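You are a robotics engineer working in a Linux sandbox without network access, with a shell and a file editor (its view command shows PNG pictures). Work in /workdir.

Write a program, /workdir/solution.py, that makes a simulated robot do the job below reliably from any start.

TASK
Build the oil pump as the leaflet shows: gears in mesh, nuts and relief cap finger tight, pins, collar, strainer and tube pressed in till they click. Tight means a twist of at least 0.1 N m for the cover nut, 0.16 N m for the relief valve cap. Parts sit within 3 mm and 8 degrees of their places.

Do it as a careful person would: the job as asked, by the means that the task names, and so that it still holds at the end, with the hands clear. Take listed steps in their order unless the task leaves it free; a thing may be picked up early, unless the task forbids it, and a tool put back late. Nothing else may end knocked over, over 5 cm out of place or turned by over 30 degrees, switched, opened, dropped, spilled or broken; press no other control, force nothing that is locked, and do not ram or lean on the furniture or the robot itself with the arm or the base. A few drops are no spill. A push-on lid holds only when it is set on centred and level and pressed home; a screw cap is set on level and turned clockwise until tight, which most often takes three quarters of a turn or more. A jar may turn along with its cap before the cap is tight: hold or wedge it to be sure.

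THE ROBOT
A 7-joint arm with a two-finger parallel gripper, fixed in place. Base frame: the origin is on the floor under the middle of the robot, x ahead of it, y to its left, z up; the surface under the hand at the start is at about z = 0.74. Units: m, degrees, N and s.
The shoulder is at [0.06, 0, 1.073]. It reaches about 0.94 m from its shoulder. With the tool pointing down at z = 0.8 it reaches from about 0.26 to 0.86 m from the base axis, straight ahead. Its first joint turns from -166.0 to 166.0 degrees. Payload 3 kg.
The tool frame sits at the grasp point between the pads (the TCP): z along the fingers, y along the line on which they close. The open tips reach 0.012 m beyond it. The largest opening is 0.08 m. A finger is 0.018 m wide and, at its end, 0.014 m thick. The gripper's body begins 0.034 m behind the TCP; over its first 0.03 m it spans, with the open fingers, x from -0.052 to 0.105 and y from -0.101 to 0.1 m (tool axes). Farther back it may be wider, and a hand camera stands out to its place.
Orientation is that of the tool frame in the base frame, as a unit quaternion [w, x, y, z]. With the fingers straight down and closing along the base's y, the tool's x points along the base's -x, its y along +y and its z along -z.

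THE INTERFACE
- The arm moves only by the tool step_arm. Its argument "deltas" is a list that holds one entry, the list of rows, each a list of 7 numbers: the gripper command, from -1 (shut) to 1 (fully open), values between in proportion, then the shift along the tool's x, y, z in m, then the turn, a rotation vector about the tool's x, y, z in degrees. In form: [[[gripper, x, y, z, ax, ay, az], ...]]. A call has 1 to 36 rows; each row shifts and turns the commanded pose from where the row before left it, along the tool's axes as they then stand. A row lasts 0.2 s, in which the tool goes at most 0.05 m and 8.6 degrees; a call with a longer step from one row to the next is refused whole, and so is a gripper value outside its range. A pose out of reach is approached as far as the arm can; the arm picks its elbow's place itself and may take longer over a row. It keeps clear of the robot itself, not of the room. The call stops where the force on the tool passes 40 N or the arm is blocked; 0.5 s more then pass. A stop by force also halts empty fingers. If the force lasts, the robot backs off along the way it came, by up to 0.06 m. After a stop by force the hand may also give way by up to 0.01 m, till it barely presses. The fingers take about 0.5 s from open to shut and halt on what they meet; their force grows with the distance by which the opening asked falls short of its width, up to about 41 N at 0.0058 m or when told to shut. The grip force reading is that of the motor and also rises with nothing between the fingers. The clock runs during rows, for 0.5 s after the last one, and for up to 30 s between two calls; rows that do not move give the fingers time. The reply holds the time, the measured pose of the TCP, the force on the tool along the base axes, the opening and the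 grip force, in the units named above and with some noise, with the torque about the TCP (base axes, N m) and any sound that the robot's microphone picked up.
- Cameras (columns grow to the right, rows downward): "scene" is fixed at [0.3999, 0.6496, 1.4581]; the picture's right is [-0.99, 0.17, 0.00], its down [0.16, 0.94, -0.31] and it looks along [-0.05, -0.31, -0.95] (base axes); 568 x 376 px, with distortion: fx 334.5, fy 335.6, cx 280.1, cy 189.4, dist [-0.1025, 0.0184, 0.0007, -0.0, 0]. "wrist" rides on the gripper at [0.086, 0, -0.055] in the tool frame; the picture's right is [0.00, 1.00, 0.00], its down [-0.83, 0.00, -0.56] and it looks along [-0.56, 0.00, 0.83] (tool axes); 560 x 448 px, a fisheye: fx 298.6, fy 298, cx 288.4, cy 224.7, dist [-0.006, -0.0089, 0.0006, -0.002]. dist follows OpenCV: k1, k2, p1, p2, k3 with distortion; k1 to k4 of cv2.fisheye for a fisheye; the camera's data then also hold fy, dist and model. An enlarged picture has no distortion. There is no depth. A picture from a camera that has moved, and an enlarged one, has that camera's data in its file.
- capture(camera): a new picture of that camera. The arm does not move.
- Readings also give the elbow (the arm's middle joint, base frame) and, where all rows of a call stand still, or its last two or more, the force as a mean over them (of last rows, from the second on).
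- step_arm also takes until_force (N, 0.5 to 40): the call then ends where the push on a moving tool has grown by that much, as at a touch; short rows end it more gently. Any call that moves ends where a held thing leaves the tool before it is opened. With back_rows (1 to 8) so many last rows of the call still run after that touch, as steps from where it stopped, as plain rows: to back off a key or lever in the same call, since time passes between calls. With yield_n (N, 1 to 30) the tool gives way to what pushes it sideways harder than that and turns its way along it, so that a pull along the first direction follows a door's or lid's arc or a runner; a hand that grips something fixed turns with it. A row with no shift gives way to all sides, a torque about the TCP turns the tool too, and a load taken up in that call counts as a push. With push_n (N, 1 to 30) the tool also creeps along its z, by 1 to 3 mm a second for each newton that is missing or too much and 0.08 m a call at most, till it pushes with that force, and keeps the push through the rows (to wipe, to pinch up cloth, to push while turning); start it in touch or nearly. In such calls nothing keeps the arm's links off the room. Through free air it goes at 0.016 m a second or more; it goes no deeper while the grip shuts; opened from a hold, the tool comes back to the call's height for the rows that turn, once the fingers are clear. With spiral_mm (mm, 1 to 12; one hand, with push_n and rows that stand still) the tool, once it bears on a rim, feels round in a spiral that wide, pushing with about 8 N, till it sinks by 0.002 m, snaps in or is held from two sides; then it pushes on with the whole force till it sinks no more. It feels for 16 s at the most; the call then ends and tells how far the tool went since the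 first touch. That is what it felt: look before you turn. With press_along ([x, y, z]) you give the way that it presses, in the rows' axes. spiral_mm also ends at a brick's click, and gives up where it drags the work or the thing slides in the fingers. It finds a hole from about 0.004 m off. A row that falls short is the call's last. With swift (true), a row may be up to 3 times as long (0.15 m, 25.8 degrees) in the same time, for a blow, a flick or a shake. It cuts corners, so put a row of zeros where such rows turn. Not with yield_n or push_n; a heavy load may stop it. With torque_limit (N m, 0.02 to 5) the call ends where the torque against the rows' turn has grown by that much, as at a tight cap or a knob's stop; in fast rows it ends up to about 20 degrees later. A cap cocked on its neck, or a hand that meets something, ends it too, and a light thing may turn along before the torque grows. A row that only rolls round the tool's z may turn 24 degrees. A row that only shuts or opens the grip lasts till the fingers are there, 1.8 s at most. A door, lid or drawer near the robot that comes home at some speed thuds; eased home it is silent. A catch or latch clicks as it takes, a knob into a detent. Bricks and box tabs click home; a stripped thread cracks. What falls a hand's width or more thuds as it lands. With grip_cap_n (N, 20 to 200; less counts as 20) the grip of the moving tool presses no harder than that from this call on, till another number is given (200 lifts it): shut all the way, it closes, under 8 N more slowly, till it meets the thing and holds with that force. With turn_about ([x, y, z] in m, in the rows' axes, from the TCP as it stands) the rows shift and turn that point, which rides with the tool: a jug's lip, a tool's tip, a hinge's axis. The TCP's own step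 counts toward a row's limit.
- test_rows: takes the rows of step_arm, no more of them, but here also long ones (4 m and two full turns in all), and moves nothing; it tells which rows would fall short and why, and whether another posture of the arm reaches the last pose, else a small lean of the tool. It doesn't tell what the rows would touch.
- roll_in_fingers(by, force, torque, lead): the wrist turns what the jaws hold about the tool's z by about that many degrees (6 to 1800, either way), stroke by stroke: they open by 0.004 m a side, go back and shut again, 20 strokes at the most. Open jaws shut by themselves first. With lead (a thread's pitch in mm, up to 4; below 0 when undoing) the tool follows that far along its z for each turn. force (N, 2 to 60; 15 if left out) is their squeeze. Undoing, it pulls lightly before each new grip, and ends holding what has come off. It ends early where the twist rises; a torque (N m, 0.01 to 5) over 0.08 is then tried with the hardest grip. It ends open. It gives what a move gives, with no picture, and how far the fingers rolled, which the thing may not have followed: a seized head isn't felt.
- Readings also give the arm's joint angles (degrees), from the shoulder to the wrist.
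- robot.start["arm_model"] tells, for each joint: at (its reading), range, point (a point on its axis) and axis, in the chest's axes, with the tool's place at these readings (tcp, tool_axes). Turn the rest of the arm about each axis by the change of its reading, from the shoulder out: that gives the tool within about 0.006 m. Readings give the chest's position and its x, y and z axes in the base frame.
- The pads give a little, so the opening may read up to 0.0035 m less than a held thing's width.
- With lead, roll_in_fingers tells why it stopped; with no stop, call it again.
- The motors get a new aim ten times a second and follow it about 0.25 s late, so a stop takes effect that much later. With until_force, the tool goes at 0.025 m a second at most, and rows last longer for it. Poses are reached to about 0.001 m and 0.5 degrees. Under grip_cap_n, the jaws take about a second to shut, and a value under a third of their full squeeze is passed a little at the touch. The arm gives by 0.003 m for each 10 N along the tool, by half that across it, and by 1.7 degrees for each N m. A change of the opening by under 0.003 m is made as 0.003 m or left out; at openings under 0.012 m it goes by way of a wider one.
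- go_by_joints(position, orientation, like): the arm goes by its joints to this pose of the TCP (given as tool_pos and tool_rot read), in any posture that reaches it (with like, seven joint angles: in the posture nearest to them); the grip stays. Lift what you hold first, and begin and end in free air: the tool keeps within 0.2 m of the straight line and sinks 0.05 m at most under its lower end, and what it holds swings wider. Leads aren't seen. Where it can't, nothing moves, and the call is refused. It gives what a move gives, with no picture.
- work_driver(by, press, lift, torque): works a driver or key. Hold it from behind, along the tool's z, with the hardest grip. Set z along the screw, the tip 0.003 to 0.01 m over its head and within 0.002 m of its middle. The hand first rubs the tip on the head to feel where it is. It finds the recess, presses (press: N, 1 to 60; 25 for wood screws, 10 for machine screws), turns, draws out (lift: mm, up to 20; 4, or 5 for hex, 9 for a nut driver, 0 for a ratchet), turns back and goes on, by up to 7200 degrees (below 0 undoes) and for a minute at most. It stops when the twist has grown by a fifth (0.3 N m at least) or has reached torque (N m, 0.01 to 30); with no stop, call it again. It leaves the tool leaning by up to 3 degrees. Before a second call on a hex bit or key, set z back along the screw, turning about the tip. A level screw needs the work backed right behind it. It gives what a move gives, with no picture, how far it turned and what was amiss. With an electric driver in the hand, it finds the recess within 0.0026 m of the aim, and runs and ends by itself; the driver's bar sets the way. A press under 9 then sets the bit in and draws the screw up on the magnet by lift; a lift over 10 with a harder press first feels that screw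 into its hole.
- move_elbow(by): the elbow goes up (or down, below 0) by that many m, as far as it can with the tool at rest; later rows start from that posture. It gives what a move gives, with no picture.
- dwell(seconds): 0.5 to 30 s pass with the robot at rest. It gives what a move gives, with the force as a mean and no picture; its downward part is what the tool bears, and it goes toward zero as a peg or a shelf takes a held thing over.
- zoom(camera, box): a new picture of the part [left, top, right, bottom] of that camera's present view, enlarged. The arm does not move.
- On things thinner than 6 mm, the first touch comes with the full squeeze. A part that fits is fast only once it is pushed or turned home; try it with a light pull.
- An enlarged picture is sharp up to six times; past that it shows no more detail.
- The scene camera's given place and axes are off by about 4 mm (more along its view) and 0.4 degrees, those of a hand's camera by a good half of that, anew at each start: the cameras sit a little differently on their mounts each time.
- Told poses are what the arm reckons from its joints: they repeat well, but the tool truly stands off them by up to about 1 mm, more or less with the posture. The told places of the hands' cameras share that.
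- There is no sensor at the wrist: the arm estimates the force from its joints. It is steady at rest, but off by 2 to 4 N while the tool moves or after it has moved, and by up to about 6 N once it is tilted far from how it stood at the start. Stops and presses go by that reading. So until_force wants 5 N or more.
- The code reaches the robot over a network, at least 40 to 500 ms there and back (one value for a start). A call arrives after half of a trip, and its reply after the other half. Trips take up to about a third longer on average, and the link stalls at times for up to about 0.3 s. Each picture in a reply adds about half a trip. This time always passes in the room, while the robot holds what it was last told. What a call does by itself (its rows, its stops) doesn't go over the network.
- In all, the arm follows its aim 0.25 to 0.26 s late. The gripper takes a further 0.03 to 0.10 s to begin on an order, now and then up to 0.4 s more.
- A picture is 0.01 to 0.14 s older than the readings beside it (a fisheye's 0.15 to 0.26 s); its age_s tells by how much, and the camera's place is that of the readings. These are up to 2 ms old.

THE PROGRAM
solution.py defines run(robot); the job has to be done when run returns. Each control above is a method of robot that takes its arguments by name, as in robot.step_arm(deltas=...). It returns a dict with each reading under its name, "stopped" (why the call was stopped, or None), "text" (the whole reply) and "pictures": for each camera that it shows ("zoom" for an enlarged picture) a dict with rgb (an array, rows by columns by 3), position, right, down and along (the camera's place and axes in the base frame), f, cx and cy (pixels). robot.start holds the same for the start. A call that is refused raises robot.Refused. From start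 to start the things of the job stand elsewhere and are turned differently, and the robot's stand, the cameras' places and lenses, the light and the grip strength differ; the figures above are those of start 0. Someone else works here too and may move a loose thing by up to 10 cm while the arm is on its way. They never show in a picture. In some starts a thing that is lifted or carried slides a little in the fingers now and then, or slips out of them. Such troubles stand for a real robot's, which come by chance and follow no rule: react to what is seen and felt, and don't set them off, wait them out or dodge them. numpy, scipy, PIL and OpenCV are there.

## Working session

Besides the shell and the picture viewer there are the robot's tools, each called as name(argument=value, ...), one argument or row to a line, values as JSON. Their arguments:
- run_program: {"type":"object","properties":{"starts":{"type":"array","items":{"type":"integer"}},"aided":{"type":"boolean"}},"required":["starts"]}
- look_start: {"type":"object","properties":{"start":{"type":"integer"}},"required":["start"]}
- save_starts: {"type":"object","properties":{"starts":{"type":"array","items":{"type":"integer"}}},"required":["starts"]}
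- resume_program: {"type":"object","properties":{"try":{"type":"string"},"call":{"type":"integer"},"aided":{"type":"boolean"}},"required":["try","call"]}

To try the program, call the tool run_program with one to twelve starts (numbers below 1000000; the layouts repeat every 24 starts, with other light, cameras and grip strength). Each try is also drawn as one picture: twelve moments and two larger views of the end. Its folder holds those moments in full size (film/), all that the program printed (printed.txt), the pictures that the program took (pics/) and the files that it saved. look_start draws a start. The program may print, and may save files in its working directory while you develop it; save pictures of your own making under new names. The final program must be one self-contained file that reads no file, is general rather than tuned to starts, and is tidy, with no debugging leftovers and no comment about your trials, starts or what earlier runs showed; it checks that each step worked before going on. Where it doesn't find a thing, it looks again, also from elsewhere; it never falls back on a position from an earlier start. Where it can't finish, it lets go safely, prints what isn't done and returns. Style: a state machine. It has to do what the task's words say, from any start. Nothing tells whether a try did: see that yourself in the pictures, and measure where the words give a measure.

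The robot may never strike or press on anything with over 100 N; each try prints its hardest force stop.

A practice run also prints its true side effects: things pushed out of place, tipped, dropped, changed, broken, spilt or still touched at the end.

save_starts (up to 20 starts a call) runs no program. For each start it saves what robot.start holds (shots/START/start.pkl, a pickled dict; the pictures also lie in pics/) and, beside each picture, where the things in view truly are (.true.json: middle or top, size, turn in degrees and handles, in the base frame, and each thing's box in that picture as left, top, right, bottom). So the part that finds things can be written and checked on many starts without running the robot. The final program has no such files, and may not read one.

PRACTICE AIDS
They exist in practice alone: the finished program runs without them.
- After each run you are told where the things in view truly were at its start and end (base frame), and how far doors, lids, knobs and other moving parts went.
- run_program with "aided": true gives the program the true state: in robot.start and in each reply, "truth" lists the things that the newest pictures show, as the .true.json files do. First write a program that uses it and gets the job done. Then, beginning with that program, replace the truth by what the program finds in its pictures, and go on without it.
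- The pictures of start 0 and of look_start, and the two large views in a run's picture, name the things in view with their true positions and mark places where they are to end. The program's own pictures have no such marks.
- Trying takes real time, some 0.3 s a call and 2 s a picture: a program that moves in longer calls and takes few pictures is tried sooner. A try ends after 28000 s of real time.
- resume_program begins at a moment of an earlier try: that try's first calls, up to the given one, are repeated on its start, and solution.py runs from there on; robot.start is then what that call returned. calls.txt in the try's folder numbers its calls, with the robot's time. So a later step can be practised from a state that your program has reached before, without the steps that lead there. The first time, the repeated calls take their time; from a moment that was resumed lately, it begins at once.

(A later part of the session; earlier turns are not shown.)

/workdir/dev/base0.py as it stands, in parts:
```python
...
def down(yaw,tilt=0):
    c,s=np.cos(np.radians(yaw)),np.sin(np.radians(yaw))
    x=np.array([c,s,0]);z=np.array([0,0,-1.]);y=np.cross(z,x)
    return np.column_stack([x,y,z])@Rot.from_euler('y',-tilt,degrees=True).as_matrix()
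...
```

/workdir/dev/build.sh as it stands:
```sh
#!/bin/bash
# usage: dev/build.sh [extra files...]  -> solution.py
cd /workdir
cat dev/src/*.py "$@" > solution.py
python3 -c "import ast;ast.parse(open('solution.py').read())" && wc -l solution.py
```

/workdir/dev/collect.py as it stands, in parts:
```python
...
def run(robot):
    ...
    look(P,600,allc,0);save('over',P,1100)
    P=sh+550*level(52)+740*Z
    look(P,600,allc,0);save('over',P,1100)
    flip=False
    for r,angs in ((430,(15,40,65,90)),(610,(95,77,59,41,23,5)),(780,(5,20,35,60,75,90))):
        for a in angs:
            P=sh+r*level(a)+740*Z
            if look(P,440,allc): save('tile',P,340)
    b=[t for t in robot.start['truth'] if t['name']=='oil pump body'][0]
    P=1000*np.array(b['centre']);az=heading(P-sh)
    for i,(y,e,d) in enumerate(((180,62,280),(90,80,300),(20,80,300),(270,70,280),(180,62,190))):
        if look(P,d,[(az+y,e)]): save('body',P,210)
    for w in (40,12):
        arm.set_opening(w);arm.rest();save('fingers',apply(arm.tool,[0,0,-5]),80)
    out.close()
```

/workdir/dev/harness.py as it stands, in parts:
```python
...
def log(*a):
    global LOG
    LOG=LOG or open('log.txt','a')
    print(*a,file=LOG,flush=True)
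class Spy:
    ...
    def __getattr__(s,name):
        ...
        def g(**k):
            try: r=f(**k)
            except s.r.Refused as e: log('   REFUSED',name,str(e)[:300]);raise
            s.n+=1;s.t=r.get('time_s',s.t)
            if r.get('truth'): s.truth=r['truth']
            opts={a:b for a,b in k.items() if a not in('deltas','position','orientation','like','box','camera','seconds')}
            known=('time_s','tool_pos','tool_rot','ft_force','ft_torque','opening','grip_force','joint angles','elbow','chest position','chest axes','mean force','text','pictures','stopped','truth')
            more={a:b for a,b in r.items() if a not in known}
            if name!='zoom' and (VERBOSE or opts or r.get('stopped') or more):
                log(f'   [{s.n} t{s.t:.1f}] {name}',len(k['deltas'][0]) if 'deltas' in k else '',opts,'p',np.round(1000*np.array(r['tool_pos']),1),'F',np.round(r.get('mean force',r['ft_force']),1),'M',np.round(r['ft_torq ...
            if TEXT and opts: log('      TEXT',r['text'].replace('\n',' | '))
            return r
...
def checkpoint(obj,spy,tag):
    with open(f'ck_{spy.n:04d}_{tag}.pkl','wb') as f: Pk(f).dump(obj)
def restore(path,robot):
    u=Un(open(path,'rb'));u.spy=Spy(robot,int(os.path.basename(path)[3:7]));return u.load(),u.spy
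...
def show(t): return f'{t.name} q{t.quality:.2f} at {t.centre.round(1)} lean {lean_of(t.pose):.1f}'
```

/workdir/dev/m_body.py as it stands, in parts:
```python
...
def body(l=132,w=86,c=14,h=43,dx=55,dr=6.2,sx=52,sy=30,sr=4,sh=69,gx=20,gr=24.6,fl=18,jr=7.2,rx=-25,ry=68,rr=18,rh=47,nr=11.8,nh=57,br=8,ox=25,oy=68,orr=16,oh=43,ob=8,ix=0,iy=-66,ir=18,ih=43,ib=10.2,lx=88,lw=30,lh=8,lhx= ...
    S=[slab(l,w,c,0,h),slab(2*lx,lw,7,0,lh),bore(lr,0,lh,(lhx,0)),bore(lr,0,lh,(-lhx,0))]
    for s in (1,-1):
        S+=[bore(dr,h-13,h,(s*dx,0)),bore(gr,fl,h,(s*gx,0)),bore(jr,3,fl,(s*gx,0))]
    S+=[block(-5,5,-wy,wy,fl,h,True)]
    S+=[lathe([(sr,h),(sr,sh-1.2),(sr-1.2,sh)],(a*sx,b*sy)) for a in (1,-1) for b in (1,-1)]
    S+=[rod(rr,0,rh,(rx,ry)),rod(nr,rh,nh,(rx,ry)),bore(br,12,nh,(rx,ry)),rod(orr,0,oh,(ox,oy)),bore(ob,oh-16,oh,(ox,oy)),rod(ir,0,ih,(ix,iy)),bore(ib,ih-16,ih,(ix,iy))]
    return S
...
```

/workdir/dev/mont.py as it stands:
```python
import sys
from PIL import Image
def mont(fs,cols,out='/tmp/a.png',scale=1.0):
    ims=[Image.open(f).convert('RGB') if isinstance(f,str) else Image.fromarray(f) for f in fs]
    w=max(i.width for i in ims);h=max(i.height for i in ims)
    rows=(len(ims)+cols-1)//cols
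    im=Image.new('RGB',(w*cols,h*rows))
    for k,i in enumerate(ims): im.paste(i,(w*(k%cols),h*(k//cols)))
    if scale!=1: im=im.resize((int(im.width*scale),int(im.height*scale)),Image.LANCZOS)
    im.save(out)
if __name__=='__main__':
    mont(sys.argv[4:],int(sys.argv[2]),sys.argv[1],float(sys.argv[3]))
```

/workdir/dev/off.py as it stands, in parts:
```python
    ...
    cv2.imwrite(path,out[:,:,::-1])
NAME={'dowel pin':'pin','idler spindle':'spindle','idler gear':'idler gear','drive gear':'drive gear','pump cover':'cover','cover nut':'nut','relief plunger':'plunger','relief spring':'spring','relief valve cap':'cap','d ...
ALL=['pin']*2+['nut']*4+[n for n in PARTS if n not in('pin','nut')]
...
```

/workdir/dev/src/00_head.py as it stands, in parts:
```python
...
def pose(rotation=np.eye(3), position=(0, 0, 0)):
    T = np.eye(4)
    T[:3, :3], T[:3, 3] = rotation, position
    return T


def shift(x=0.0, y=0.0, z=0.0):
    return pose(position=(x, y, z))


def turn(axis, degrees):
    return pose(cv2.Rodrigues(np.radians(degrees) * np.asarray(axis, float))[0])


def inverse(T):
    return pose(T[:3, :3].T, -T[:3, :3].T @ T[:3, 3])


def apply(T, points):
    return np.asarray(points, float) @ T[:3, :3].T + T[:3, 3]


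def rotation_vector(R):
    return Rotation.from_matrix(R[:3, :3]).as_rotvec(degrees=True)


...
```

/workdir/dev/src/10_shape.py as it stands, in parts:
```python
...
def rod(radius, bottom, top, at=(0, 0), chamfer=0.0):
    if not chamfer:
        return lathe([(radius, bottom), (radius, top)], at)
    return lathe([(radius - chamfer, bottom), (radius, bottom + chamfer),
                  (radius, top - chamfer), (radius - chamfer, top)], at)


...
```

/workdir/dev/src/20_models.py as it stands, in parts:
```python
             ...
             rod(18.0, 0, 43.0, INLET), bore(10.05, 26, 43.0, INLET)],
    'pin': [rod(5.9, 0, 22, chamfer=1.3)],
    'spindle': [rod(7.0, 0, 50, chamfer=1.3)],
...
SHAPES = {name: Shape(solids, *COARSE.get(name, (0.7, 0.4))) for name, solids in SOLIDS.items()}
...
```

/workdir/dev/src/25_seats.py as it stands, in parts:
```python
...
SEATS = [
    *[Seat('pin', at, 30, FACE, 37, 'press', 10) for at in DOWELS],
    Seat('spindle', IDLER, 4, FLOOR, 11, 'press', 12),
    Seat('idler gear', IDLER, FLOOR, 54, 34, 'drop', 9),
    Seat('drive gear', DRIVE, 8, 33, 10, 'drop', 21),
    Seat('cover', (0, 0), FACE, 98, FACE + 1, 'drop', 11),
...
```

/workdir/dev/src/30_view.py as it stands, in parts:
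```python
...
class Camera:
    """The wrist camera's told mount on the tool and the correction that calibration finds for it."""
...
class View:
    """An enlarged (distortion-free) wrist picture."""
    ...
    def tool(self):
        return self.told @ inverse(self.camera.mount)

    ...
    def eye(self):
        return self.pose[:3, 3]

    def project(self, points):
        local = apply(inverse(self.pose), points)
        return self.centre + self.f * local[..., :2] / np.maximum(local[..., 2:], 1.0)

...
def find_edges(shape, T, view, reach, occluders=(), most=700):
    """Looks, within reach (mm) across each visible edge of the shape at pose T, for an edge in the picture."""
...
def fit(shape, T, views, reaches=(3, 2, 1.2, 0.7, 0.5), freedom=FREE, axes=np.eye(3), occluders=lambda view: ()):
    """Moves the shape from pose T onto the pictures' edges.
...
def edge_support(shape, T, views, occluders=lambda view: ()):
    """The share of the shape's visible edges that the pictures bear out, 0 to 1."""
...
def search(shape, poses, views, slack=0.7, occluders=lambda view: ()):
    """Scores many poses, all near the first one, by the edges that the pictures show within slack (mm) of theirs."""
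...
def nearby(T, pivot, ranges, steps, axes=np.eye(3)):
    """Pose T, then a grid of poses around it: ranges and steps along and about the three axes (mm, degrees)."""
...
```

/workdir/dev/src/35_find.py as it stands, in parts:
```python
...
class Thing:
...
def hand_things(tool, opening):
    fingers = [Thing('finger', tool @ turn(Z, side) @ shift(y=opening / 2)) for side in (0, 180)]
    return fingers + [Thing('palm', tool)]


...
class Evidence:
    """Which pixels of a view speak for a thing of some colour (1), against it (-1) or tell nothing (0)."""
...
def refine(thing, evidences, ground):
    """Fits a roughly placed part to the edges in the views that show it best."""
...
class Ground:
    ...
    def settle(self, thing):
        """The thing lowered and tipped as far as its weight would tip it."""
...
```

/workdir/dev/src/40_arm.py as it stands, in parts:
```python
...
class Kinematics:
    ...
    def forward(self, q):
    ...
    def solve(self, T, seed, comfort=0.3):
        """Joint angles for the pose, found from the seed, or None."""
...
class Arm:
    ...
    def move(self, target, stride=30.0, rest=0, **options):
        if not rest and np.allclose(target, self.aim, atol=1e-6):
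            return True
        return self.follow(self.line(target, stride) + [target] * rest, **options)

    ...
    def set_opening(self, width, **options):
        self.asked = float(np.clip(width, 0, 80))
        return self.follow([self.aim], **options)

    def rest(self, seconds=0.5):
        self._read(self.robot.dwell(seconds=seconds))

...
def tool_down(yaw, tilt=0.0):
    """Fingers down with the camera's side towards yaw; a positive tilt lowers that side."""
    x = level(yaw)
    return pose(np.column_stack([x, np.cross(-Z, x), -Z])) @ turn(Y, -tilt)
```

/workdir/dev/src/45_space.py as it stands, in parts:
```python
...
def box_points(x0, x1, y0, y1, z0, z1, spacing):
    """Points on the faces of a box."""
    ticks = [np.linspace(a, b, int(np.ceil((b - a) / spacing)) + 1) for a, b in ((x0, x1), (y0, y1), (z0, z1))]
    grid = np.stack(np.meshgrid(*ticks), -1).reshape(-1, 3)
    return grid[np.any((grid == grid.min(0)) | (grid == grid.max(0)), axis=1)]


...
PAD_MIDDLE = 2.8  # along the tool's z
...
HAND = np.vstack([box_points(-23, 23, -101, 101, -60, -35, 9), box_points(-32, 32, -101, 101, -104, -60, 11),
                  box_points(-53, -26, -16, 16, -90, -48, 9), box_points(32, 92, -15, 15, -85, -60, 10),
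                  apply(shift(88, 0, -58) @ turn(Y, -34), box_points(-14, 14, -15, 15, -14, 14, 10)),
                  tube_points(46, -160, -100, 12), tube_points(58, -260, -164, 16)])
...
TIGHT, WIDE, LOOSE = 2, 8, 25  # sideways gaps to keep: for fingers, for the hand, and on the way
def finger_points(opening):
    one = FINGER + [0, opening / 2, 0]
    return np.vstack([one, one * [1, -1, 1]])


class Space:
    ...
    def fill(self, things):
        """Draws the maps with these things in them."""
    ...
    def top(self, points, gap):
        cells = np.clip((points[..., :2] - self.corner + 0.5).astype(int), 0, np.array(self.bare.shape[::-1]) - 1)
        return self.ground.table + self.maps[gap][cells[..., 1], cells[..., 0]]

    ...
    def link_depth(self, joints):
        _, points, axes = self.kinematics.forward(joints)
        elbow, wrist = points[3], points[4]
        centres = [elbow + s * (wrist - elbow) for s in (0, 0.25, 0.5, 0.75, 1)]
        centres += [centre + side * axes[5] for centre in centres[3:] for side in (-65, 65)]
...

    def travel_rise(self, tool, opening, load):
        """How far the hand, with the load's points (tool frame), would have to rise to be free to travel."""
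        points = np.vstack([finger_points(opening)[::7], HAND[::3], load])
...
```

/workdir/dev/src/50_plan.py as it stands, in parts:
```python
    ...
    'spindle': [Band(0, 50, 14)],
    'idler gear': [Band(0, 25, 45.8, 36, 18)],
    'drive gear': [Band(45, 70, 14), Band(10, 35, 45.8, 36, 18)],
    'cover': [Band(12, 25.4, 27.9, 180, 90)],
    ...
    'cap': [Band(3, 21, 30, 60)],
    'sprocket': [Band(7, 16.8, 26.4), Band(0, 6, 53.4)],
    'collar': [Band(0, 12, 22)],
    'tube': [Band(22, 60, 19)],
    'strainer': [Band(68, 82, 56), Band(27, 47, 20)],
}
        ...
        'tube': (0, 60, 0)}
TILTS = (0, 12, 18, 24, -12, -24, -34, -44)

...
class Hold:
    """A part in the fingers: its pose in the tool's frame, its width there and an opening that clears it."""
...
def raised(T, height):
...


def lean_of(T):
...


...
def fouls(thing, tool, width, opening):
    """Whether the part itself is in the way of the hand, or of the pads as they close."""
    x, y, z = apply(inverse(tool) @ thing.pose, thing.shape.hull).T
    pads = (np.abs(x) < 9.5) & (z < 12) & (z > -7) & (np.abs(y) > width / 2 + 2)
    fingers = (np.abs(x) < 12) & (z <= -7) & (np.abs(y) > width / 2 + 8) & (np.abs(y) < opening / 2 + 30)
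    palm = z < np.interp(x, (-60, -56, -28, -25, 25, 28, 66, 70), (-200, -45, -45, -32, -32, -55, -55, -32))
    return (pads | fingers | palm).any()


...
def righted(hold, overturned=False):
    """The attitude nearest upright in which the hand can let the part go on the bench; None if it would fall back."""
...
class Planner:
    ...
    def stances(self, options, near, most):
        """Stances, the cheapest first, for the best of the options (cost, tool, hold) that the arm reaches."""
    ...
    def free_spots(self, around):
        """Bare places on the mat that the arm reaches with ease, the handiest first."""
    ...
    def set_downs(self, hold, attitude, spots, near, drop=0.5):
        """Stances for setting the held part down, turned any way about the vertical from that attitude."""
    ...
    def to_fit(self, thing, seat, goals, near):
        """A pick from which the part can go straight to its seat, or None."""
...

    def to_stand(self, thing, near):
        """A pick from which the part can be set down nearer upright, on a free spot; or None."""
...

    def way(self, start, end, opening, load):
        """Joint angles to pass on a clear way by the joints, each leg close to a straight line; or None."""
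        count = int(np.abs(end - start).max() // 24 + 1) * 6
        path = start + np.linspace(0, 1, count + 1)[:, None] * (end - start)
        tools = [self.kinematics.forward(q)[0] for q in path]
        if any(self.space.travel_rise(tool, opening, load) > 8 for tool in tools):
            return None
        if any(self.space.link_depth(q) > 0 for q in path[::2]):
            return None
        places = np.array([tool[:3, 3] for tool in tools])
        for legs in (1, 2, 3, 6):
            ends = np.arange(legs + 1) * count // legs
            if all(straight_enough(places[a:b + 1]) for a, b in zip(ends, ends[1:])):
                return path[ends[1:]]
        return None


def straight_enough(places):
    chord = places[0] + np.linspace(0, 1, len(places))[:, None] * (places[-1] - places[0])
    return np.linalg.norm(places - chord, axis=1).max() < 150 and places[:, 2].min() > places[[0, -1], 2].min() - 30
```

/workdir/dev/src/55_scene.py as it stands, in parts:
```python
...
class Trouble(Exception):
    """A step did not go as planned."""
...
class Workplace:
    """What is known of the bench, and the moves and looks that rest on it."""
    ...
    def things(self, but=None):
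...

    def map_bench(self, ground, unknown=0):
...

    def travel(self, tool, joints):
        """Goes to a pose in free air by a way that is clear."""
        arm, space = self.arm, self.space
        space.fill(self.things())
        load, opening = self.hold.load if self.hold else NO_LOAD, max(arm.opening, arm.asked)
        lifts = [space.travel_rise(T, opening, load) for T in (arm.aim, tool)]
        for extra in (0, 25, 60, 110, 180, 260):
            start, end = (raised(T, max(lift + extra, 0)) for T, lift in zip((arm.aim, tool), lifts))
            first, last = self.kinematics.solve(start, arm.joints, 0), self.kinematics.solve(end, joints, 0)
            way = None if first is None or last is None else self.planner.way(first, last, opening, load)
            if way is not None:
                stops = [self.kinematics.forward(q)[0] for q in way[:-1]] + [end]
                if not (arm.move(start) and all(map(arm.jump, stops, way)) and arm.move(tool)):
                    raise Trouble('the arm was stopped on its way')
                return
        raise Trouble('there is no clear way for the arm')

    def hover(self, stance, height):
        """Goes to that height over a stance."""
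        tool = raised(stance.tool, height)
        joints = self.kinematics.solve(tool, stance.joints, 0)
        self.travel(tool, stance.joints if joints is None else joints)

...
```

```bash
cd /workdir && cat > dev/src/57_hand.py <<'E'

# ---------------------------------------------------------------- handling parts

class Lost(Trouble):
    """The part is no longer in the fingers."""


class Hand:
    """Takes parts, measures how it holds them, and sets them down."""

    def __init__(self, place):
        self.place, self.arm = place, place.arm

    def sight(self, thing, stance):
        """The part as a close view from above the stance shows it; None if it is not there."""
        place = self.place
        place.hover(stance, 85 + thing.shape.radius / 2)
        view = place.snap(thing.centre, 2.4 * thing.shape.radius + 60)
        seen = refine(thing, [Evidence(view, place.things(but=thing), place.ground)], place.ground)
        return seen if seen.quality > 0.55 else None

    def grasp(self, thing, stance):
        """Takes the part and lifts it a little."""
        place, arm, hold = self.place, self.arm, stance.hold
        arm.asked = hold.clear
        over = raised(stance.tool, max(apply(thing.pose, thing.shape.hull)[:, 2].max() - stance.tool[2, 3], 0) + 22)
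        arm.move(raised(stance.tool, max(arm.aim[2, 3] - stance.tool[2, 3], 50)))
        if not (arm.move(over, 20) and arm.move(stance.tool, 4, until_force=8)):
            arm.move(raised(arm.aim, 40))
            raise Trouble(f'the fingers met something over the {thing.name}')
        arm.set_opening(0)
        if not hold.width - 6 < arm.opening < hold.width + 3:
            self.let_go(hold.clear)
            raise Trouble(f'the fingers missed the {thing.name}')
        place.loose.remove(thing)
        place.hold = Hold(hold.name, inverse(arm.tool) @ stance.tool @ hold.pose, hold.width, hold.clear)
        place.hold.pose[1, 3] = hold.pose[1, 3]
        arm.move(raised(arm.aim, 30), 15)

    def let_go(self, opening):
        """Opens the fingers and draws them back."""
        arm = self.arm
        arm.set_opening(opening)
        self.place.hold = None
        arm.move(arm.aim @ shift(z=-45), 12)

    def check_hold(self):
        hold = self.place.hold
        if self.arm.opening < hold.width - 7:
            raise Lost(f'the {hold.name} slipped out of the fingers')

    def inspect(self):
        """Measures how the part sits in the fingers."""
        hold, shape = self.place.hold, SHAPES[self.place.hold.name]
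        view = self.place.snap(apply(self.arm.tool @ hold.pose, shape.centre), 2.2 * shape.radius + 25)
        self.check_hold()
        hiders = [(thing.shape, thing.pose) for thing in hand_things(view.tool, view.opening)]
        T, axes = view.tool @ hold.pose, view.tool[:3, :3]
        poses = nearby(T, apply(view.tool, [0, 0, PAD_MIDDLE]), (2, 0, 2, 0, 6, 0), (0.7, 1, 0.7, 1, 2, 1), axes)
        T = poses[search(shape, poses, [view], 0.3, lambda _: hiders).argmax()]
        T = fit(shape, T, [view], (1.2, 0.8, 0.5, 0.4), (2, 1, 2, 2, 8, 3), axes, lambda _: hiders)
        hold.pose = inverse(view.tool) @ T
        return edge_support(shape, T, [view], lambda _: hiders)

    def set_down(self, stance):
        """Lowers the held part onto the bench and leaves it there."""
        place, arm, hold = self.place, self.arm, self.place.hold
        place.hover(stance, 25)
        self.check_hold()
        arm.move(raised(stance.tool, 4), 8, until_force=8) and arm.move(raised(stance.tool, -2.5), 1, until_force=5)
        thing = Thing(hold.name, arm.tool @ hold.pose)
        self.let_go(hold.width + 12)
        place.loose.append(place.ground.settle(thing))
        return place.loose[-1]
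E
cat >> dev/harness.py <<'E'
def resume(path,robot):
    w,spy=restore(path,robot);p=getattr(w,'place',w);p.map_bench(p.ground);return w,spy
def true_of(spy,name,near=None):
    N={'dowel pin':'pin','idler spindle':'spindle','idler gear':'idler gear','drive gear':'drive gear','pump cover':'cover','cover nut':'nut','relief plunger':'plunger','relief spring':'spring','relief valve cap':'cap','drive sprocket':'sprocket','retaining collar':'collar','outlet tube':'tube','pickup strainer':'strainer','oil pump body':'body'}
    tr=spy.truth['things'] if isinstance(spy.truth,dict) and spy.truth else spy.truth
    c=[t for t in tr if N.get(t['name'])==name]
    if not c: return 'truth: none'
    t=min(c,key=lambda t:np.linalg.norm(1000*np.array(t['centre'])-near)) if near is not None else c[0]
    return f"truth {1000*np.array(t['centre'])} yaw {t['yaw']} tilt {t['tilt']} "+str({k:v for k,v in t.items() if k not in('name','centre','size','yaw','tilt','box')})
def overlay(tag,view,things,hiders=()):
    im=view.rgb.copy()
    for t in things:
        e=find_edges(t.shape,t.pose,view,0.6,hiders,most=500)
        if e:
            for u in view.project(apply(t.pose,e.points)): cv2.circle(im,tuple(np.round(u*8).astype(int).tolist()),5,(255,0,0),-1,cv2.LINE_AA,3)
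    cv2.putText(im,tag,(4,16),0,.6,(255,255,0));cv2.imwrite(f'o{view.n:04d}_{tag}.jpg',im[:,:,::-1])
_snap=Workplace.snap
def snap(self,point,size):
    self.last_view=_snap(self,point,size);return self.last_view
Workplace.snap=snap
_inspect=Hand.inspect
def inspect(self,*a,**k):
    h=self.place.hold;before=h.pose.copy();r=_inspect(self,*a,**k);v=self.place.last_view;c=SHAPES[h.name].centre
    log(' inspect',h.name,'support',r,'moved',apply(h.pose,c)-apply(before,c),'turned',rotation_vector(h.pose@inverse(before)),'centre in tool',apply(h.pose,c),'world',apply(v.tool@h.pose,c),f'lean {lean_of(v.tool@h.pose):.1f}',true_of(self.arm.robot,h.name,apply(v.tool@h.pose,c)))
    overlay('hand',v,[Thing(h.name,v.tool@h.pose)],[(t.shape,t.pose) for t in hand_things(v.tool,v.opening)]);return r
Hand.inspect=inspect
_sight=Hand.sight
def sight(self,thing,*a,**k):
    r=_sight(self,thing,*a,**k);log(' sight',show(thing),'->',r and show(r),true_of(self.arm.robot,thing.name,thing.centre));overlay('sight',self.place.last_view,[r or thing]);return r
Hand.sight=sight
E
sed -i 's/if a not in known}/if a not in known and not a.startswith("joints allow")}/' dev/harness.py
cat > /tmp/x2.py <<'E'
def run(robot):
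    global VERBOSE,TEXT
    w,spy=resume('/workdir/runs/010_start7/ck_0068_survey.pkl',robot);arm=w.arm;P=w.planner;hand=Hand(w)
    try:
        # extent of the hand
        w.space.fill(w.things());spots=P.free_spots(np.array([500,300,741.]))
        arm.set_opening(0)
        for name,R in (('camdown35',tool_down(0,35)),('camdown45',tool_down(0,45)),('camup55',tool_down(0,-55)),('camup65',tool_down(0,-65)),('camup78',tool_down(0,-78)),('roll32',tool_down(0)@turn(X,32)),('tilt25up',tool_down(0,-25)),('vertical',tool_down(0))):
            low=min(apply(R,HAND)[:,2].min(),apply(R,finger_points(0))[:,2].min());opts=[]
            for s in spots:
                for y in range(0,360,20):
                    T=shift(*s)@raised(turn(Z,y)@R,-low+3.1)
                    pts=apply(T,np.vstack([HAND,finger_points(0)]));top=w.space.top(pts,WIDE)
                    if (top[pts[:,2]<top+12]==w.ground.table).all(): opts.append((0,T,None))
            st=P.stances(opts,arm.joints,12)[0];w.hover(st,12);arm.rest()
            ok=arm.move(raised(st.tool,-22),1,until_force=5);arm.rest()
            log(name,'model tcp height',round(-low,1),'touch',not ok,'measured',round(arm.tool[2,3]-w.ground.table,1),'F',arm.force,'M',arm.reply['ft_torque'],'in tool',np.array(arm.reply['ft_torque'])@arm.tool[:3,:3])
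            arm.move(raised(arm.aim,40))
        arm.set_opening(80)
        VERBOSE=True
        for name in ('pin','spindle'):
            t=[t for t in w.loose if t.name==name][0];w.space.fill(w.things(but=t));p=P.to_stand(t,arm.joints)
            s=hand.sight(t,p);t.pose=s.pose;w.space.fill(w.things(but=t));p=P.to_stand(t,arm.joints);hand.grasp(t,p);hand.inspect()
            att=righted(w.hold);log('lean',lean_of(att));st=P.set_downs(w.hold,att,P.free_spots(t.centre),arm.joints)[0]
            w.hover(st,25);hand.inspect();t=hand.set_down(st);log(show(t))
            seat=[s for s in SEATS if s.name==name][0];goals=[(0,w.body.pose@shift(*seat.at,seat.home)@turn(Z,y)) for y in range(0,360,15)]
            w.space.fill(w.things(but=t));p=P.to_fit(t,seat,goals,arm.joints);s=hand.sight(t,p);t.pose=s.pose
        checkpoint(w,spy,'stood')
    except Exception: log(traceback.format_exc());print('EXC')
E
dev/build.sh dev/harness.py /tmp/x2.py
```

```text
1950 solution.py
```

resume_program(
  try="010_start7",
  call=68,
  aided=true,
)

```text
start 7: the program ran to its end; ended at 191 s after 64 calls; force stops 0; side effects: op dowel1 is still touched; picture: runs/011_start7/film.png
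truly, at the start (base frame, m): oil pump body middle [0.4, 0.505, 0.774], turned -144.0 degrees; idler gear middle [0.003, 0.756, 0.752], turned -67.0 degrees; drive gear middle [0.293, 0.63, 0.793], turned 154.0 degrees; pump cover middle [0.426, 0.201, 0.753], turned -144.0 degrees; relief plunger middle [0.102, 0.459, 0.751], turned -125.0 degrees; relief spring middle [0.234, 0.424, 0.755], turned -122.0 degrees; drive sprocket middle [0.476, 0.105, 0.748], turned -132.0 degrees; idler spindle middle [0.166, 0.564, 0.755], turned -1.0 degrees; dowel pin middle [0.229, 0.768, 0.746], turned -122.0 degrees; dowel pin middle [0.118, 0.407, 0.746], turned -76.0 degrees; cover nut middle [0.38, 0.278, 0.746], turned 9.0 degrees; cover nut middle [0.331, 0.378, 0.746], turned 66.0 degrees; cover nut middle [0.629, 0.421, 0.746], turned -25.0 degrees; relief valve cap middle [0.235, 0.352, 0.752], turned 87.0 degrees; retaining collar middle [0.585, 0.243, 0.754], turned -42.0 degrees; pickup strainer middle [0.704, 0.099, 0.76], turned 82.0 degrees
truly, at the end (base frame, m): oil pump body middle [0.4, 0.505, 0.774], turned -144.0 degrees; idler gear middle [0.003, 0.756, 0.752], turned -67.0 degrees; drive gear middle [0.293, 0.63, 0.793], turned 154.0 degrees; pump cover middle [0.426, 0.201, 0.753], turned -144.0 degrees; relief plunger middle [0.102, 0.459, 0.751], turned -125.0 degrees; relief spring middle [0.234, 0.424, 0.755], turned -122.0 degrees; drive sprocket middle [0.476, 0.105, 0.748], turned -132.0 degrees; idler spindle middle [0.166, 0.564, 0.755], turned -1.0 degrees; dowel pin middle [0.229, 0.768, 0.746], turned -122.0 degrees; dowel pin middle [0.118, 0.407, 0.775], turned -77.0 degrees; cover nut middle [0.38, 0.278, 0.746], turned 9.0 degrees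; cover nut middle [0.331, 0.378, 0.746], turned 66.0 degrees; cover nut middle [0.629, 0.421, 0.746], turned -25.0 degrees; relief valve cap middle [0.235, 0.352, 0.752], turned 87.0 degrees; retaining collar middle [0.585, 0.243, 0.754], turned -42.0 degrees; pickup strainer middle [0.704, 0.099, 0.76], turned 82.0 degrees
EXC
```

```bash
cd /workdir; cat runs/011_start7/log.txt | cut -c1-330; python3 dev/mont.py /tmp/s.png 2 1 runs/011_start7/o*.jpg
```

```text
   [73 t92.9] step_arm 34 {'until_force': 5} p [326.  300.7 755.1] F [1.3 1.2 2.8] M [0.26 0.21 0.04] w 0.0 g 24 stopped in row 24: the force on the tool changed by as much as was asked; the commanded pose now lies on the row's line, as far along as the tool got {'stopped in row 24': "the force on the tool changed by as much as 
camdown35 model tcp height 21.1 touch True measured 14.4 F [1.27 1.16 2.31] M [0.28, 0.19, 0.02] in tool [ 0.26  0.04 -0.21]
   [79 t103.3] step_arm 34 {'until_force': 5} p [325.2 300.5 772.8] F [-0.7  0.2  3.7] M [ 0.52 -0.08 -0.01] w 0.0 g 23 stopped in row 23: the force on the tool changed by as much as was asked; the commanded pose now lies on the row's line, as far along as the tool got {'stopped in row 23': "the force on the tool changed by as m
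camdown45 model tcp height 37.6 touch True measured 32.1 F [-0.55  0.46  3.11] M [0.52, -0.07, -0.04] in tool [ 0.17  0.49 -0.11]
   [86 t118.5] step_arm 34 {'until_force': 5} p [575.5  25.4 756.9] F [ 1.   1.2 -2.5] M [ 0.17 -0.05 -0.1 ] w 0.0 g 23 stopped in row 17: the force on the tool changed by as much as was asked; the commanded pose now lies on the row's line, as far along as the tool got {'stopped in row 17': "the force on the tool changed by as m
camup55 model tcp height 15.9 touch True measured 16.2 F [ 0.8   1.09 -2.7 ] M [0.14, -0.04, -0.07] in tool [-0.01  0.12  0.11]
   [92 t127.9] step_arm 34 {'until_force': 5} p [599.8 -24.9 767.9] F [ 1.   1.7 -2.6] M [ 0.11 -0.43  0.09] w 0.0 g 23 stopped in row 19: the force on the tool changed by as much as was asked; the commanded pose now lies on the row's line, as far along as the tool got {'stopped in row 19': "the force on the tool changed by as m
camup65 model tcp height 27.7 touch True measured 27.3 F [ 1.1   1.67 -2.61] M [0.1, -0.44, 0.09] in tool [-0.    0.4  -0.23]
   [98 t137.3] step_arm 34 {'until_force': 5} p [600.5 -25.1 781.5] F [ 1.2  3.  -3. ] M [ 0.2  -0.46 -0.08] w 0.0 g 22 stopped in row 18: the force on the tool changed by as much as was asked; the commanded pose now lies on the row's line, as far along as the tool got {'stopped in row 18': "the force on the tool changed by as m
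camup78 model tcp height 41.9 touch True measured 40.8 F [ 1.1   3.24 -2.75] M [0.21, -0.45, -0.09] in tool [-0.11  0.48 -0.11]
   [105 t151.2] step_arm 34 {'until_force': 5} p [325.7 300.1 758.6] F [1.1 0.7 1.1] M [0.19 0.12 0.06] w 0.0 g 23 stopped in row 25: the force on the tool changed by as much as was asked; the commanded pose now lies on the row's line, as far along as the tool got {'stopped in row 25': "the force on the tool changed by as much a
roll32 model tcp height 23.8 touch True measured 18.4 F [ 0.94 -0.58  3.23] M [0.2, -0.1, -0.01] in tool [-0.19  0.11 -0.06]
   [112 t162.6] step_arm 34 {'until_force': 5} p [525.5 149.7 754.7] F [ 0.7  1.2 -0.7] M [-0.14  0.13 -0.33] w 0.0 g 24 stopped in row 19: the force on the tool changed by as much as was asked; the commanded pose now lies on the row's line, as far along as the tool got {'stopped in row 19': "the force on the tool changed by as 
tilt25up model tcp height 14.7 touch True measured 14.0 F [ 1.04  1.32 -1.32] M [-0.16, 0.12, -0.34] in tool [-0.01 -0.14  0.37]
   [118 t172.6] step_arm 34 {'until_force': 5} p [525.2 149.9 752.2] F [ 0.2 -0.7 -0.2] M [0.26 0.02 0.11] w 0.0 g 23 stopped in row 19: the force on the tool changed by as much as was asked; the commanded pose now lies on the row's line, as far along as the tool got {'stopped in row 19': "the force on the tool changed by as muc
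vertical model tcp height 12.0 touch True measured 11.5 F [ 0.31 -0.64 -0.54] M [0.24, 0.03, 0.07] in tool [-0.01  0.24 -0.07]
   [122 t176.8] step_arm 1 {} p [525.  149.9 794.5] F [ 0.8  0.7 -0.8] M [-0.08  0.2   0.07] w 79.9 g 0  
   [123 t181.3] go_by_joints  {} p [109.2 405.  847.5] F [ 0.1 -0.1 -1.1] M [ 0.19  0.11 -0.07] w 79.9 g 0  
   [124 t182.4] dwell  {} p [109.7 404.9 847.5] F [ 0.  -0.2 -0.9] M [ 0.18  0.13 -0.07] w 79.9 g 0  
 sight pin q0.77 at [116.9 406.7 746.7] lean 89.8 -> pin q0.89 at [117.5 406.8 746.7] lean 90.3 truth [118. 407. 746.] yaw -76.0 tilt 90 {'foot_top_z': [0.74, 0.752]}
   [126 t184.3] step_arm 1 {} p [110.3 404.9 847.8] F [ 0.2 -0.9 -0.9] M [0.28 0.17 0.12] w 25.5 g 0  
   [127 t185.6] step_arm 4 {} p [110.6 405.8 777.2] F [ 0.1 -0.5 -0.8] M [ 0.07 -0.04 -0.05] w 25.5 g 0  
   [128 t187.4] step_arm 6 {'until_force': 8} p [109.8 405.7 756.1] F [ 0.4 -0.5 -1.4] M [ 0.14 -0.05 -0.01] w 25.5 g 0  
   [129 t188.4] step_arm 1 {} p [109.9 405.7 756.1] F [ 0.6 -0.5 -1.4] M [ 0.16 -0.04  0.  ] w 10.4 g 35  
   [130 t189.4] step_arm 2 {} p [110.1 404.9 785.7] F [ 0.3  0.  -2.2] M [ 0.01 -0.02 -0.11] w 10.4 g 35  
   [131 t190.4] dwell  {} p [110.  405.  785.5] F [ 0.2 -0.  -2.1] M [ 0.02 -0.03 -0.09] w 10.4 g 35  
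 inspect pin support 0.8444741298386182 moved [ 1.2   0.03 -1.33] turned [ 0.05 -0.02  0.26] centre in tool [-2.54 -0.01 11.24] world [115.95 406.07 776.57] lean 89.7 truth [118. 407. 775.] yaw -77.0 tilt 90 {'foot_top_z': [0.768, 0.782]}
lean 9.999999999999998
Traceback (most recent call last):
  File "solution.py", line 1946, in run
    w.hover(st,25);hand.inspect();t=hand.set_down(st);log(show(t))
    ~~~~~~~^^^^^^^
  File "solution.py", line 1663, in hover
    self.travel(tool, stance.joints if joints is None else joints)
    ~~~~~~~~~~~^^^^^^^^^^^^^^^^^^^^^^^^^^^^^^^^^^^^^^^^^^^^^^^^^^^
  File "solution.py", line 1657, in travel
    raise Trouble('there is no clear way for the arm')
<run_path>.Trouble: there is no clear way for the arm
```

View /tmp/s.png

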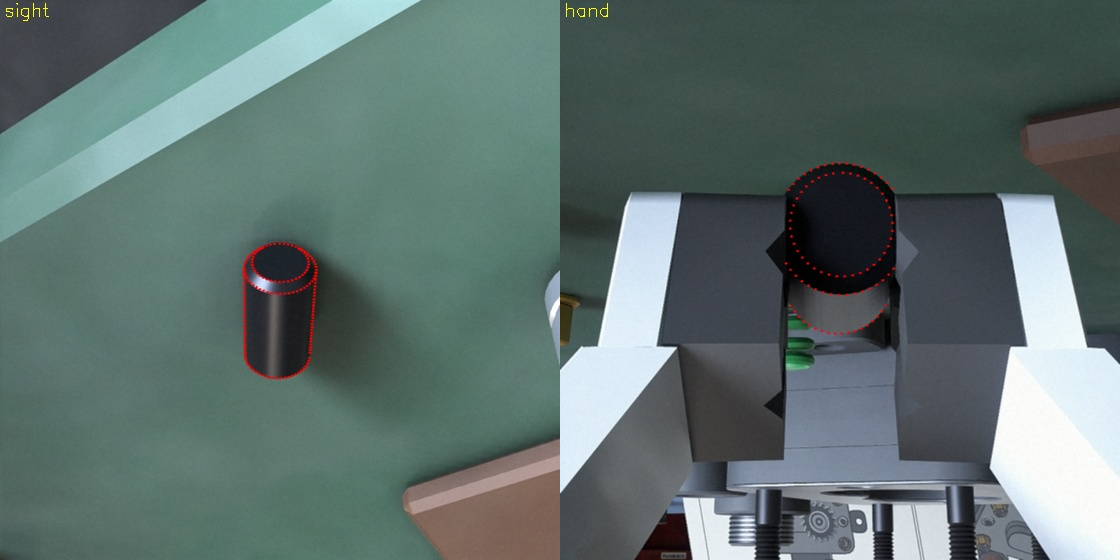

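```bash
cd /workdir && python3 - <<'E'
p='/workdir/dev/src/45_space.py';s=open(p).read()
s=s.replace("apply(shift(88, 0, -58) @ turn(Y, -34), box_points(-14, 14, -15, 15, -14, 14, 10))","apply(shift(86, 0, -55) @ turn(Y, -34), box_points(-12, 12, -15, 15, -24, 1, 9))").replace("box_points(32, 92, -15, 15, -85, -60, 10)","box_points(32, 88, -15, 15, -85, -60, 10)")
open(p,'w').write(s)
p='/workdir/dev/src/50_plan.py';s=open(p).read()
s=s.replace("TILTS = (0, 12, 18, 24, -12, -24, -34, -44)","TILTS = (0, 12, 19, 25, 31, -12, -24, -34, -44)").replace("(-200, -45, -45, -32, -32, -55, -55, -32)","(-200, -45, -45, -32, -32, -55, -55, -40)")
open(p,'w').write(s)
p='/workdir/dev/src/20_models.py';s=open(p).read()
s=s.replace("'pin': [rod(5.9,","'pin': [rod(6.0,")
open(p,'w').write(s)
p='/workdir/dev/harness.py';s=open(p).read()
s=s.replace('''and not a.startswith("joints allow")''','''and not a.startswith(("joints allow","stopped in"))''').replace("r.get('stopped') or '',more","(r.get('stopped') or '')[:70],more")
open(p,'w').write(s)
E
cat >> dev/off.py <<'E'
def ck(path):
    """offline: a checkpoint of the harness"""
    if 'restore' not in globals(): exec(compile(open('/workdir/dev/harness.py').read(),'harness','exec'),globals())
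    class R: start=None;Refused=Exception
    return resume(path,R)[0]
def run_views(d,camera=None):
    out={}
    for l in open(d+'/views.jsonl'):
        e=json.loads(l);T=np.array(e['told']);cam=camera or Camera(np.array(e['mount']),np.array(e['corr']),np.array(e['mat']))
        out[e['n']]=(lambda e=e,T=T,cam=cam:View(dict(right=T[:3,0],down=T[:3,1],along=T[:3,2],position=T[:3,3]/1000,f=e['f'],cx=e['c'][0],cy=e['c'][1],rgb=cv2.imread(f"{d}/v{e['n']:04d}.jpg")[:,:,::-1].copy()),cam,e['opening']))
    return out
E
cat > /tmp/d.py <<'E'
exec(open('/workdir/dev/off.py').read())
w=ck('/workdir/runs/010_start7/ck_0068_survey.pkl');P=w.planner;K=w.kinematics;S=w.space
t=[t for t in w.loose if t.name=='pin'][0];S.fill(w.things(but=t));p=P.to_stand(t,w.arm.joints);att=righted(p.hold);print(lean_of(att))
for st in P.set_downs(p.hold,att,P.free_spots(t.centre),p.joints)[:3]:
    print(p.joints,st.joints,st.tool[:3,3],st.tool[:3,2])
    for extra in (0,25,60,110,180):
        a,b=[raised(T,S.travel_rise(T,12,p.hold.load)+extra) for T in (p.tool,st.tool)]
        qa,qb=K.solve(a,p.joints,0),K.solve(b,st.joints,0);print(extra,a[2,3],b[2,3],qa,qb)
        if qa is not None and qb is not None:
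            path=qa+np.linspace(0,1,13)[:,None]*(qb-qa);print(np.array([S.travel_rise(K.forward(q)[0],12,p.hold.load) for q in path]).round(),np.array([S.link_depth(q) for q in path]).round(),P.way(qa,qb,12,p.hold.load) is not None)
E
python3 /tmp/d.py
```

```text
10.0
[139.54  34.29 -48.18 152.42 -30.82  -0.01 114.  ] [  89.75   24.24   -1.49  150.47 -126.66   51.42   -4.74] [160.47 401.67 762.34] [ 0.65  0.5  -0.57]
0 795.0150512230947 787.042276408361 [145.69  26.12 -55.62 154.72 -32.86   6.01 112.19] [  89.66   19.07   -1.91  152.58 -125.2    49.56   -7.88]
[-0.  2. 14. 22. 33. 40. 42. 38. 32. 25. 19. 11.  0.] [-165. -161. -158. -156. -155. -155. -155. -155. -156. -157. -159. -160. -163.] False
25 820.0150512230947 812.042276408361 [151.55  20.65 -62.45 155.66 -35.36  10.64 111.92] [  89.54   13.77   -2.4   154.52 -123.43   47.62  -11.53]
[-25. -24. -13.  -5.   7.  14.  17.  14.   8.  -1.  -7. -15. -25.] [-189. -185. -181. -179. -177. -176. -176. -176. -177. -178. -179. -181. -184.] False
60 855.0150512230947 847.042276408361 None [  89.31    6.29   -3.12  156.92 -120.35   44.89  -17.46]
110 905.0150512230947 897.042276408361 None [  88.75   -4.24   -3.94  159.66 -114.46   41.43  -27.62]
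180 975.0150512230947 967.042276408361 None [  87.51  -18.18   -4.28  162.17 -102.99   37.93  -44.7 ]
[139.54  34.29 -48.18 152.42 -30.82  -0.01 114.  ] [ 114.09   26.94  -23.35  149.17 -125.39   43.39    1.58] [160.47 401.67 762.34] [ 0.65  0.5  -0.57]
0 795.0150512230947 787.042276408361 [145.69  26.12 -55.62 154.72 -32.86   6.01 112.19] [ 114.78   21.51  -25.16  151.49 -124.29   42.73   -2.67]
[-0. -3.  6. 12. 23. 29. 33. 31. 26. 18. 11.  6.  0.] [-165. -163. -162. -162. -162. -162. -163. -163. -164. -165. -166. -167. -168.] False
25 820.0150512230947 812.042276408361 [151.55  20.65 -62.45 155.66 -35.36  10.64 111.92] [ 115.51   15.79  -27.1   153.69 -122.79   42.28   -7.63]
[-25. -29. -21. -15.  -3.   3.   8.   7.   2.  -6. -15. -19. -25.] [-189. -187. -185. -184. -183. -183. -183. -183. -184. -185. -186. -187. -188.] True
60 855.0150512230947 847.042276408361 None [ 116.49    7.42  -29.78  156.51 -120.03   42.2   -15.63]
110 905.0150512230947 897.042276408361 None [ 116.95   -5.09  -32.31  159.92 -114.73   43.47  -28.72]
180 975.0150512230947 967.042276408361 None [ 115.55  -21.58  -31.84  162.82 -105.1    46.97  -47.37]
[139.54  34.29 -48.18 152.42 -30.82  -0.01 114.  ] [ 93.3   29.39   0.14 138.24 -76.31  57.32 -14.68] [158.75 406.99 762.34] [ 0.82 -0.03 -0.57]
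0 795.0150512230947 787.042276408361 [145.69  26.12 -55.62 154.72 -32.86   6.01 112.19] [ 93.13  25.     0.47 140.24 -74.79  58.06 -17.37]
[-0. -1. 10. 18. 30. 38. 43. 41. 36. 26. 19. 10. -0.] [-165. -160. -156. -153. -150. -148. -146. -145. -145. -145. -147. -149. -152.] False
25 820.0150512230947 812.042276408361 [151.55  20.65 -62.45 155.66 -35.36  10.64 111.92] [ 92.96  20.58   0.82 142.03 -73.12  58.92 -20.28]
[-25. -27. -17.  -9.   3.  11.  16.  15.  10.   1.  -8. -15. -25.] [-189. -185. -181. -177. -174. -171. -169. -168. -167. -167. -168. -170. -173.] False
60 855.0150512230947 847.042276408361 None [ 92.76  14.46   1.35 144.14 -70.59  60.31 -24.66]
110 905.0150512230947 897.042276408361 None [ 92.57   6.07   2.12 146.2  -66.83  62.77 -31.29]
180 975.0150512230947 967.042276408361 None [ 92.73  -4.58   2.93 147.14 -61.7   67.1  -40.86]
```

```bash
cd /workdir && python3 - <<'E'
p='/workdir/dev/src/50_plan.py';s=open(p).read()
old=s[s.index("    def way("):s.index("def straight_enough")]
new='''    def way(self, start, end, opening, load):
        """Joint angles to pass on a clear way by the joints, arched by the shoulder as far as need be; or None."""
        shoulder = np.eye(7)[1]
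        routes = [[start, end]]
        for lift in (5, 10, 17, 26, 38):
            routes += [[start, (start + end) / 2 - lift * shoulder, end],
                       [start, start - lift * shoulder, end - lift * shoulder, end]]
        for route in routes:
            stops = []
            for a, b in zip(route, route[1:]):
                leg = self.leg(a, b, opening, load)
                if leg is None:
                    break
                stops += leg
            else:
                return stops
        return None

    def leg(self, start, end, opening, load):
        """Stops that cut a move by the joints into nearly straight pieces; None if it isn't clear."""
        count = int(np.abs(end - start).max() // 24 + 1) * 6
        path = start + np.linspace(0, 1, count + 1)[:, None] * (end - start)
        tools = [self.kinematics.forward(q)[0] for q in path]
        if (any(self.space.travel_rise(tool, opening, load) > 10 for tool in tools)
                or any(self.space.link_depth(q) > 0 for q in path[::2]) or end[1] < self.kinematics.limits[1, 0] + 5):
            return None
        places = np.array([tool[:3, 3] for tool in tools])
        for pieces in (1, 2, 3, 6):
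            ends = np.arange(pieces + 1) * count // pieces
            if all(straight_enough(places[a:b + 1]) for a, b in zip(ends, ends[1:])):
                return list(path[ends[1:]])
        return None


'''
s=s.replace(old,new);open(p,'w').write(s)
p='/workdir/dev/src/55_scene.py';s=open(p).read()
old=s[s.index("        for extra in (0, 25, 60"):s.index("    def hover(")]
new='''        ends = [raised(T, max(lift + 8, 0)) for T, lift in zip((arm.aim, tool), lifts)]
        first, last = (self.kinematics.solve(T, q, 0) for T, q in zip(ends, (arm.joints, joints)))
        way = None if first is None or last is None else self.planner.way(first, last, opening, load)
        if way is None:
            raise Trouble('there is no clear way for the arm')
        stops = [self.kinematics.forward(q)[0] for q in way[:-1]] + ends[1:]
        if not (arm.move(ends[0]) and all(map(arm.jump, stops, way)) and arm.move(tool)):
            raise Trouble('the arm was stopped on its way')

'''
s=s.replace(old,new);open(p,'w').write(s)
E
cat > /tmp/x2.py <<'E'
def run(robot):
    global VERBOSE,TEXT
    w,spy=resume('/workdir/runs/010_start7/ck_0068_survey.pkl',robot);arm=w.arm;P=w.planner;hand=Hand(w)
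    try:
        for name,k in (('pin',0),('pin',0),('spindle',0)):
            t=[t for t in w.loose if t.name==name][k];w.space.fill(w.things(but=t));p=P.to_stand(t,arm.joints)
            s=hand.sight(t,p);t.pose=s.pose;w.space.fill(w.things(but=t));p=P.to_stand(t,arm.joints);hand.grasp(t,p);hand.inspect()
            att=righted(w.hold);log('lean',lean_of(att));w.space.fill(w.things());st=P.set_downs(w.hold,att,P.free_spots(t.centre),arm.joints)[0]
            w.hover(st,25);hand.inspect();t=hand.set_down(st);log(show(t))
            seat=[s for s in SEATS if s.name==name][0];goals=[(0,w.body.pose@shift(*seat.at,seat.home)@turn(Z,y)) for y in range(0,360,15)]
            w.space.fill(w.things(but=t));p=P.to_fit(t,seat,goals,arm.joints);s=hand.sight(t,p);t.pose=s.pose
        checkpoint(w,spy,'stood')
    except Exception: log(traceback.format_exc());print('EXC')
E
dev/build.sh dev/harness.py /tmp/x2.py
```

```text
1949 solution.py
```

resume_program(
  try="010_start7",
  call=68,
  aided=true,
)

```text
start 7: the program ran to its end; ended at 81 s after 0 calls; force stops 0; side effects: none; picture: runs/012_start7/film.png
truly, at the start (base frame, m): oil pump body middle [0.4, 0.505, 0.774], turned -144.0 degrees; idler gear middle [0.003, 0.756, 0.752], turned -67.0 degrees; drive gear middle [0.293, 0.63, 0.793], turned 154.0 degrees; pump cover middle [0.426, 0.201, 0.753], turned -144.0 degrees; relief plunger middle [0.102, 0.459, 0.751], turned -125.0 degrees; relief spring middle [0.234, 0.424, 0.755], turned -122.0 degrees; drive sprocket middle [0.476, 0.105, 0.748], turned -132.0 degrees; idler spindle middle [0.166, 0.564, 0.755], turned -1.0 degrees; dowel pin middle [0.229, 0.768, 0.746], turned -122.0 degrees; dowel pin middle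 [0.118, 0.407, 0.746], turned -76.0 degrees; cover nut middle [0.38, 0.278, 0.746], turned 9.0 degrees; cover nut middle [0.331, 0.378, 0.746], turned 66.0 degrees; cover nut middle [0.629, 0.421, 0.746], turned -25.0 degrees; relief valve cap middle [0.235, 0.352, 0.752], turned 87.0 degrees; retaining collar middle [0.585, 0.243, 0.754], turned -42.0 degrees; pickup strainer middle [0.704, 0.099, 0.76], turned 82.0 degrees
truly, at the end (base frame, m): oil pump body middle [0.4, 0.505, 0.774], turned -144.0 degrees; idler gear middle [0.003, 0.756, 0.752], turned -67.0 degrees; drive gear middle [0.293, 0.63, 0.793], turned 154.0 degrees; pump cover middle [0.426, 0.201, 0.753], turned -144.0 degrees; relief plunger middle [0.102, 0.459, 0.751], turned -125.0 degrees; relief spring middle [0.234, 0.424, 0.755], turned -122.0 degrees; drive sprocket middle [0.476, 0.105, 0.748], turned -132.0 degrees; idler spindle middle [0.166, 0.564, 0.755], turned -1.0 degrees; dowel pin middle [0.229, 0.768, 0.746], turned -122.0 degrees; dowel pin middle [0.118, 0.407, 0.746], turned -76.0 degrees; cover nut middle [0.629, 0.421, 0.746], turned -25.0 degrees; relief valve cap middle [0.235, 0.352, 0.752], turned 87.0 degrees; retaining collar middle [0.585, 0.243, 0.754], turned -42.0 degrees; pickup strainer middle [0.704, 0.099, 0.76], turned 82.0 degrees; outlet tube middle [0.486, 0.406, 0.751], turned 80.0 degrees; pump kit board middle [0.159, 0.612, 0.75], turned -45.0 degrees
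EXC
```

```bash
cd /workdir; cat runs/012_start7/log.txt | cut -c1-300; python3 dev/mont.py /tmp/s.png 4 0.7 runs/012_start7/o*.jpg
```

```text
Traceback (most recent call last):
  File "solution.py", line 1943, in run
    s=hand.sight(t,p);t.pose=s.pose;w.space.fill(w.things(but=t));p=P.to_stand(t,arm.joints);hand.grasp(t,p);hand.inspect()
  File "solution.py", line 1935, in sight
    r=_sight(self,thing,*a,**k);log(' sight',show(thing),'->',r and show(r),true_of(self.arm.robot,thing.name,thing.centre));overlay('sight',self.place.last_view,[r or thing]);return r
  File "solution.py", line 1799, in sight
    place.hover(stance, 85 + thing.shape.radius / 2)
    ~~~~~~~~~~~^^^^^^^^^^^^^^^^^^^^^^^^^^^^^^^^^^^^^
  File "solution.py", line 1678, in hover
    self.travel(tool, stance.joints if joints is None else joints)
    ~~~~~~~~~~~^^^^^^^^^^^^^^^^^^^^^^^^^^^^^^^^^^^^^^^^^^^^^^^^^^^
  File "solution.py", line 1669, in travel
    raise Trouble('there is no clear way for the arm')
<run_path>.Trouble: there is no clear way for the arm
Traceback (most recent call last):
  File "/workdir/dev/mont.py", line 12, in <module>
    mont(sys.argv[4:],int(sys.argv[2]),sys.argv[1],float(sys.argv[3]))
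    ~~~~^^^^^^^^^^^^^^^^^^^^^^^^^^^^^^^^^^^^^^^^^^^^^^^^^^^^^^^^^^^^^^
  File "/workdir/dev/mont.py", line 4, in mont
    ims=[Image.open(f).convert('RGB') if isinstance(f,str) else Image.fromarray(f) for f in fs]
         ~~~~~~~~~~^^^
FileNotFoundError: [Errno 2] No such file or directory: 'runs/012_start7/o*.jpg'
```

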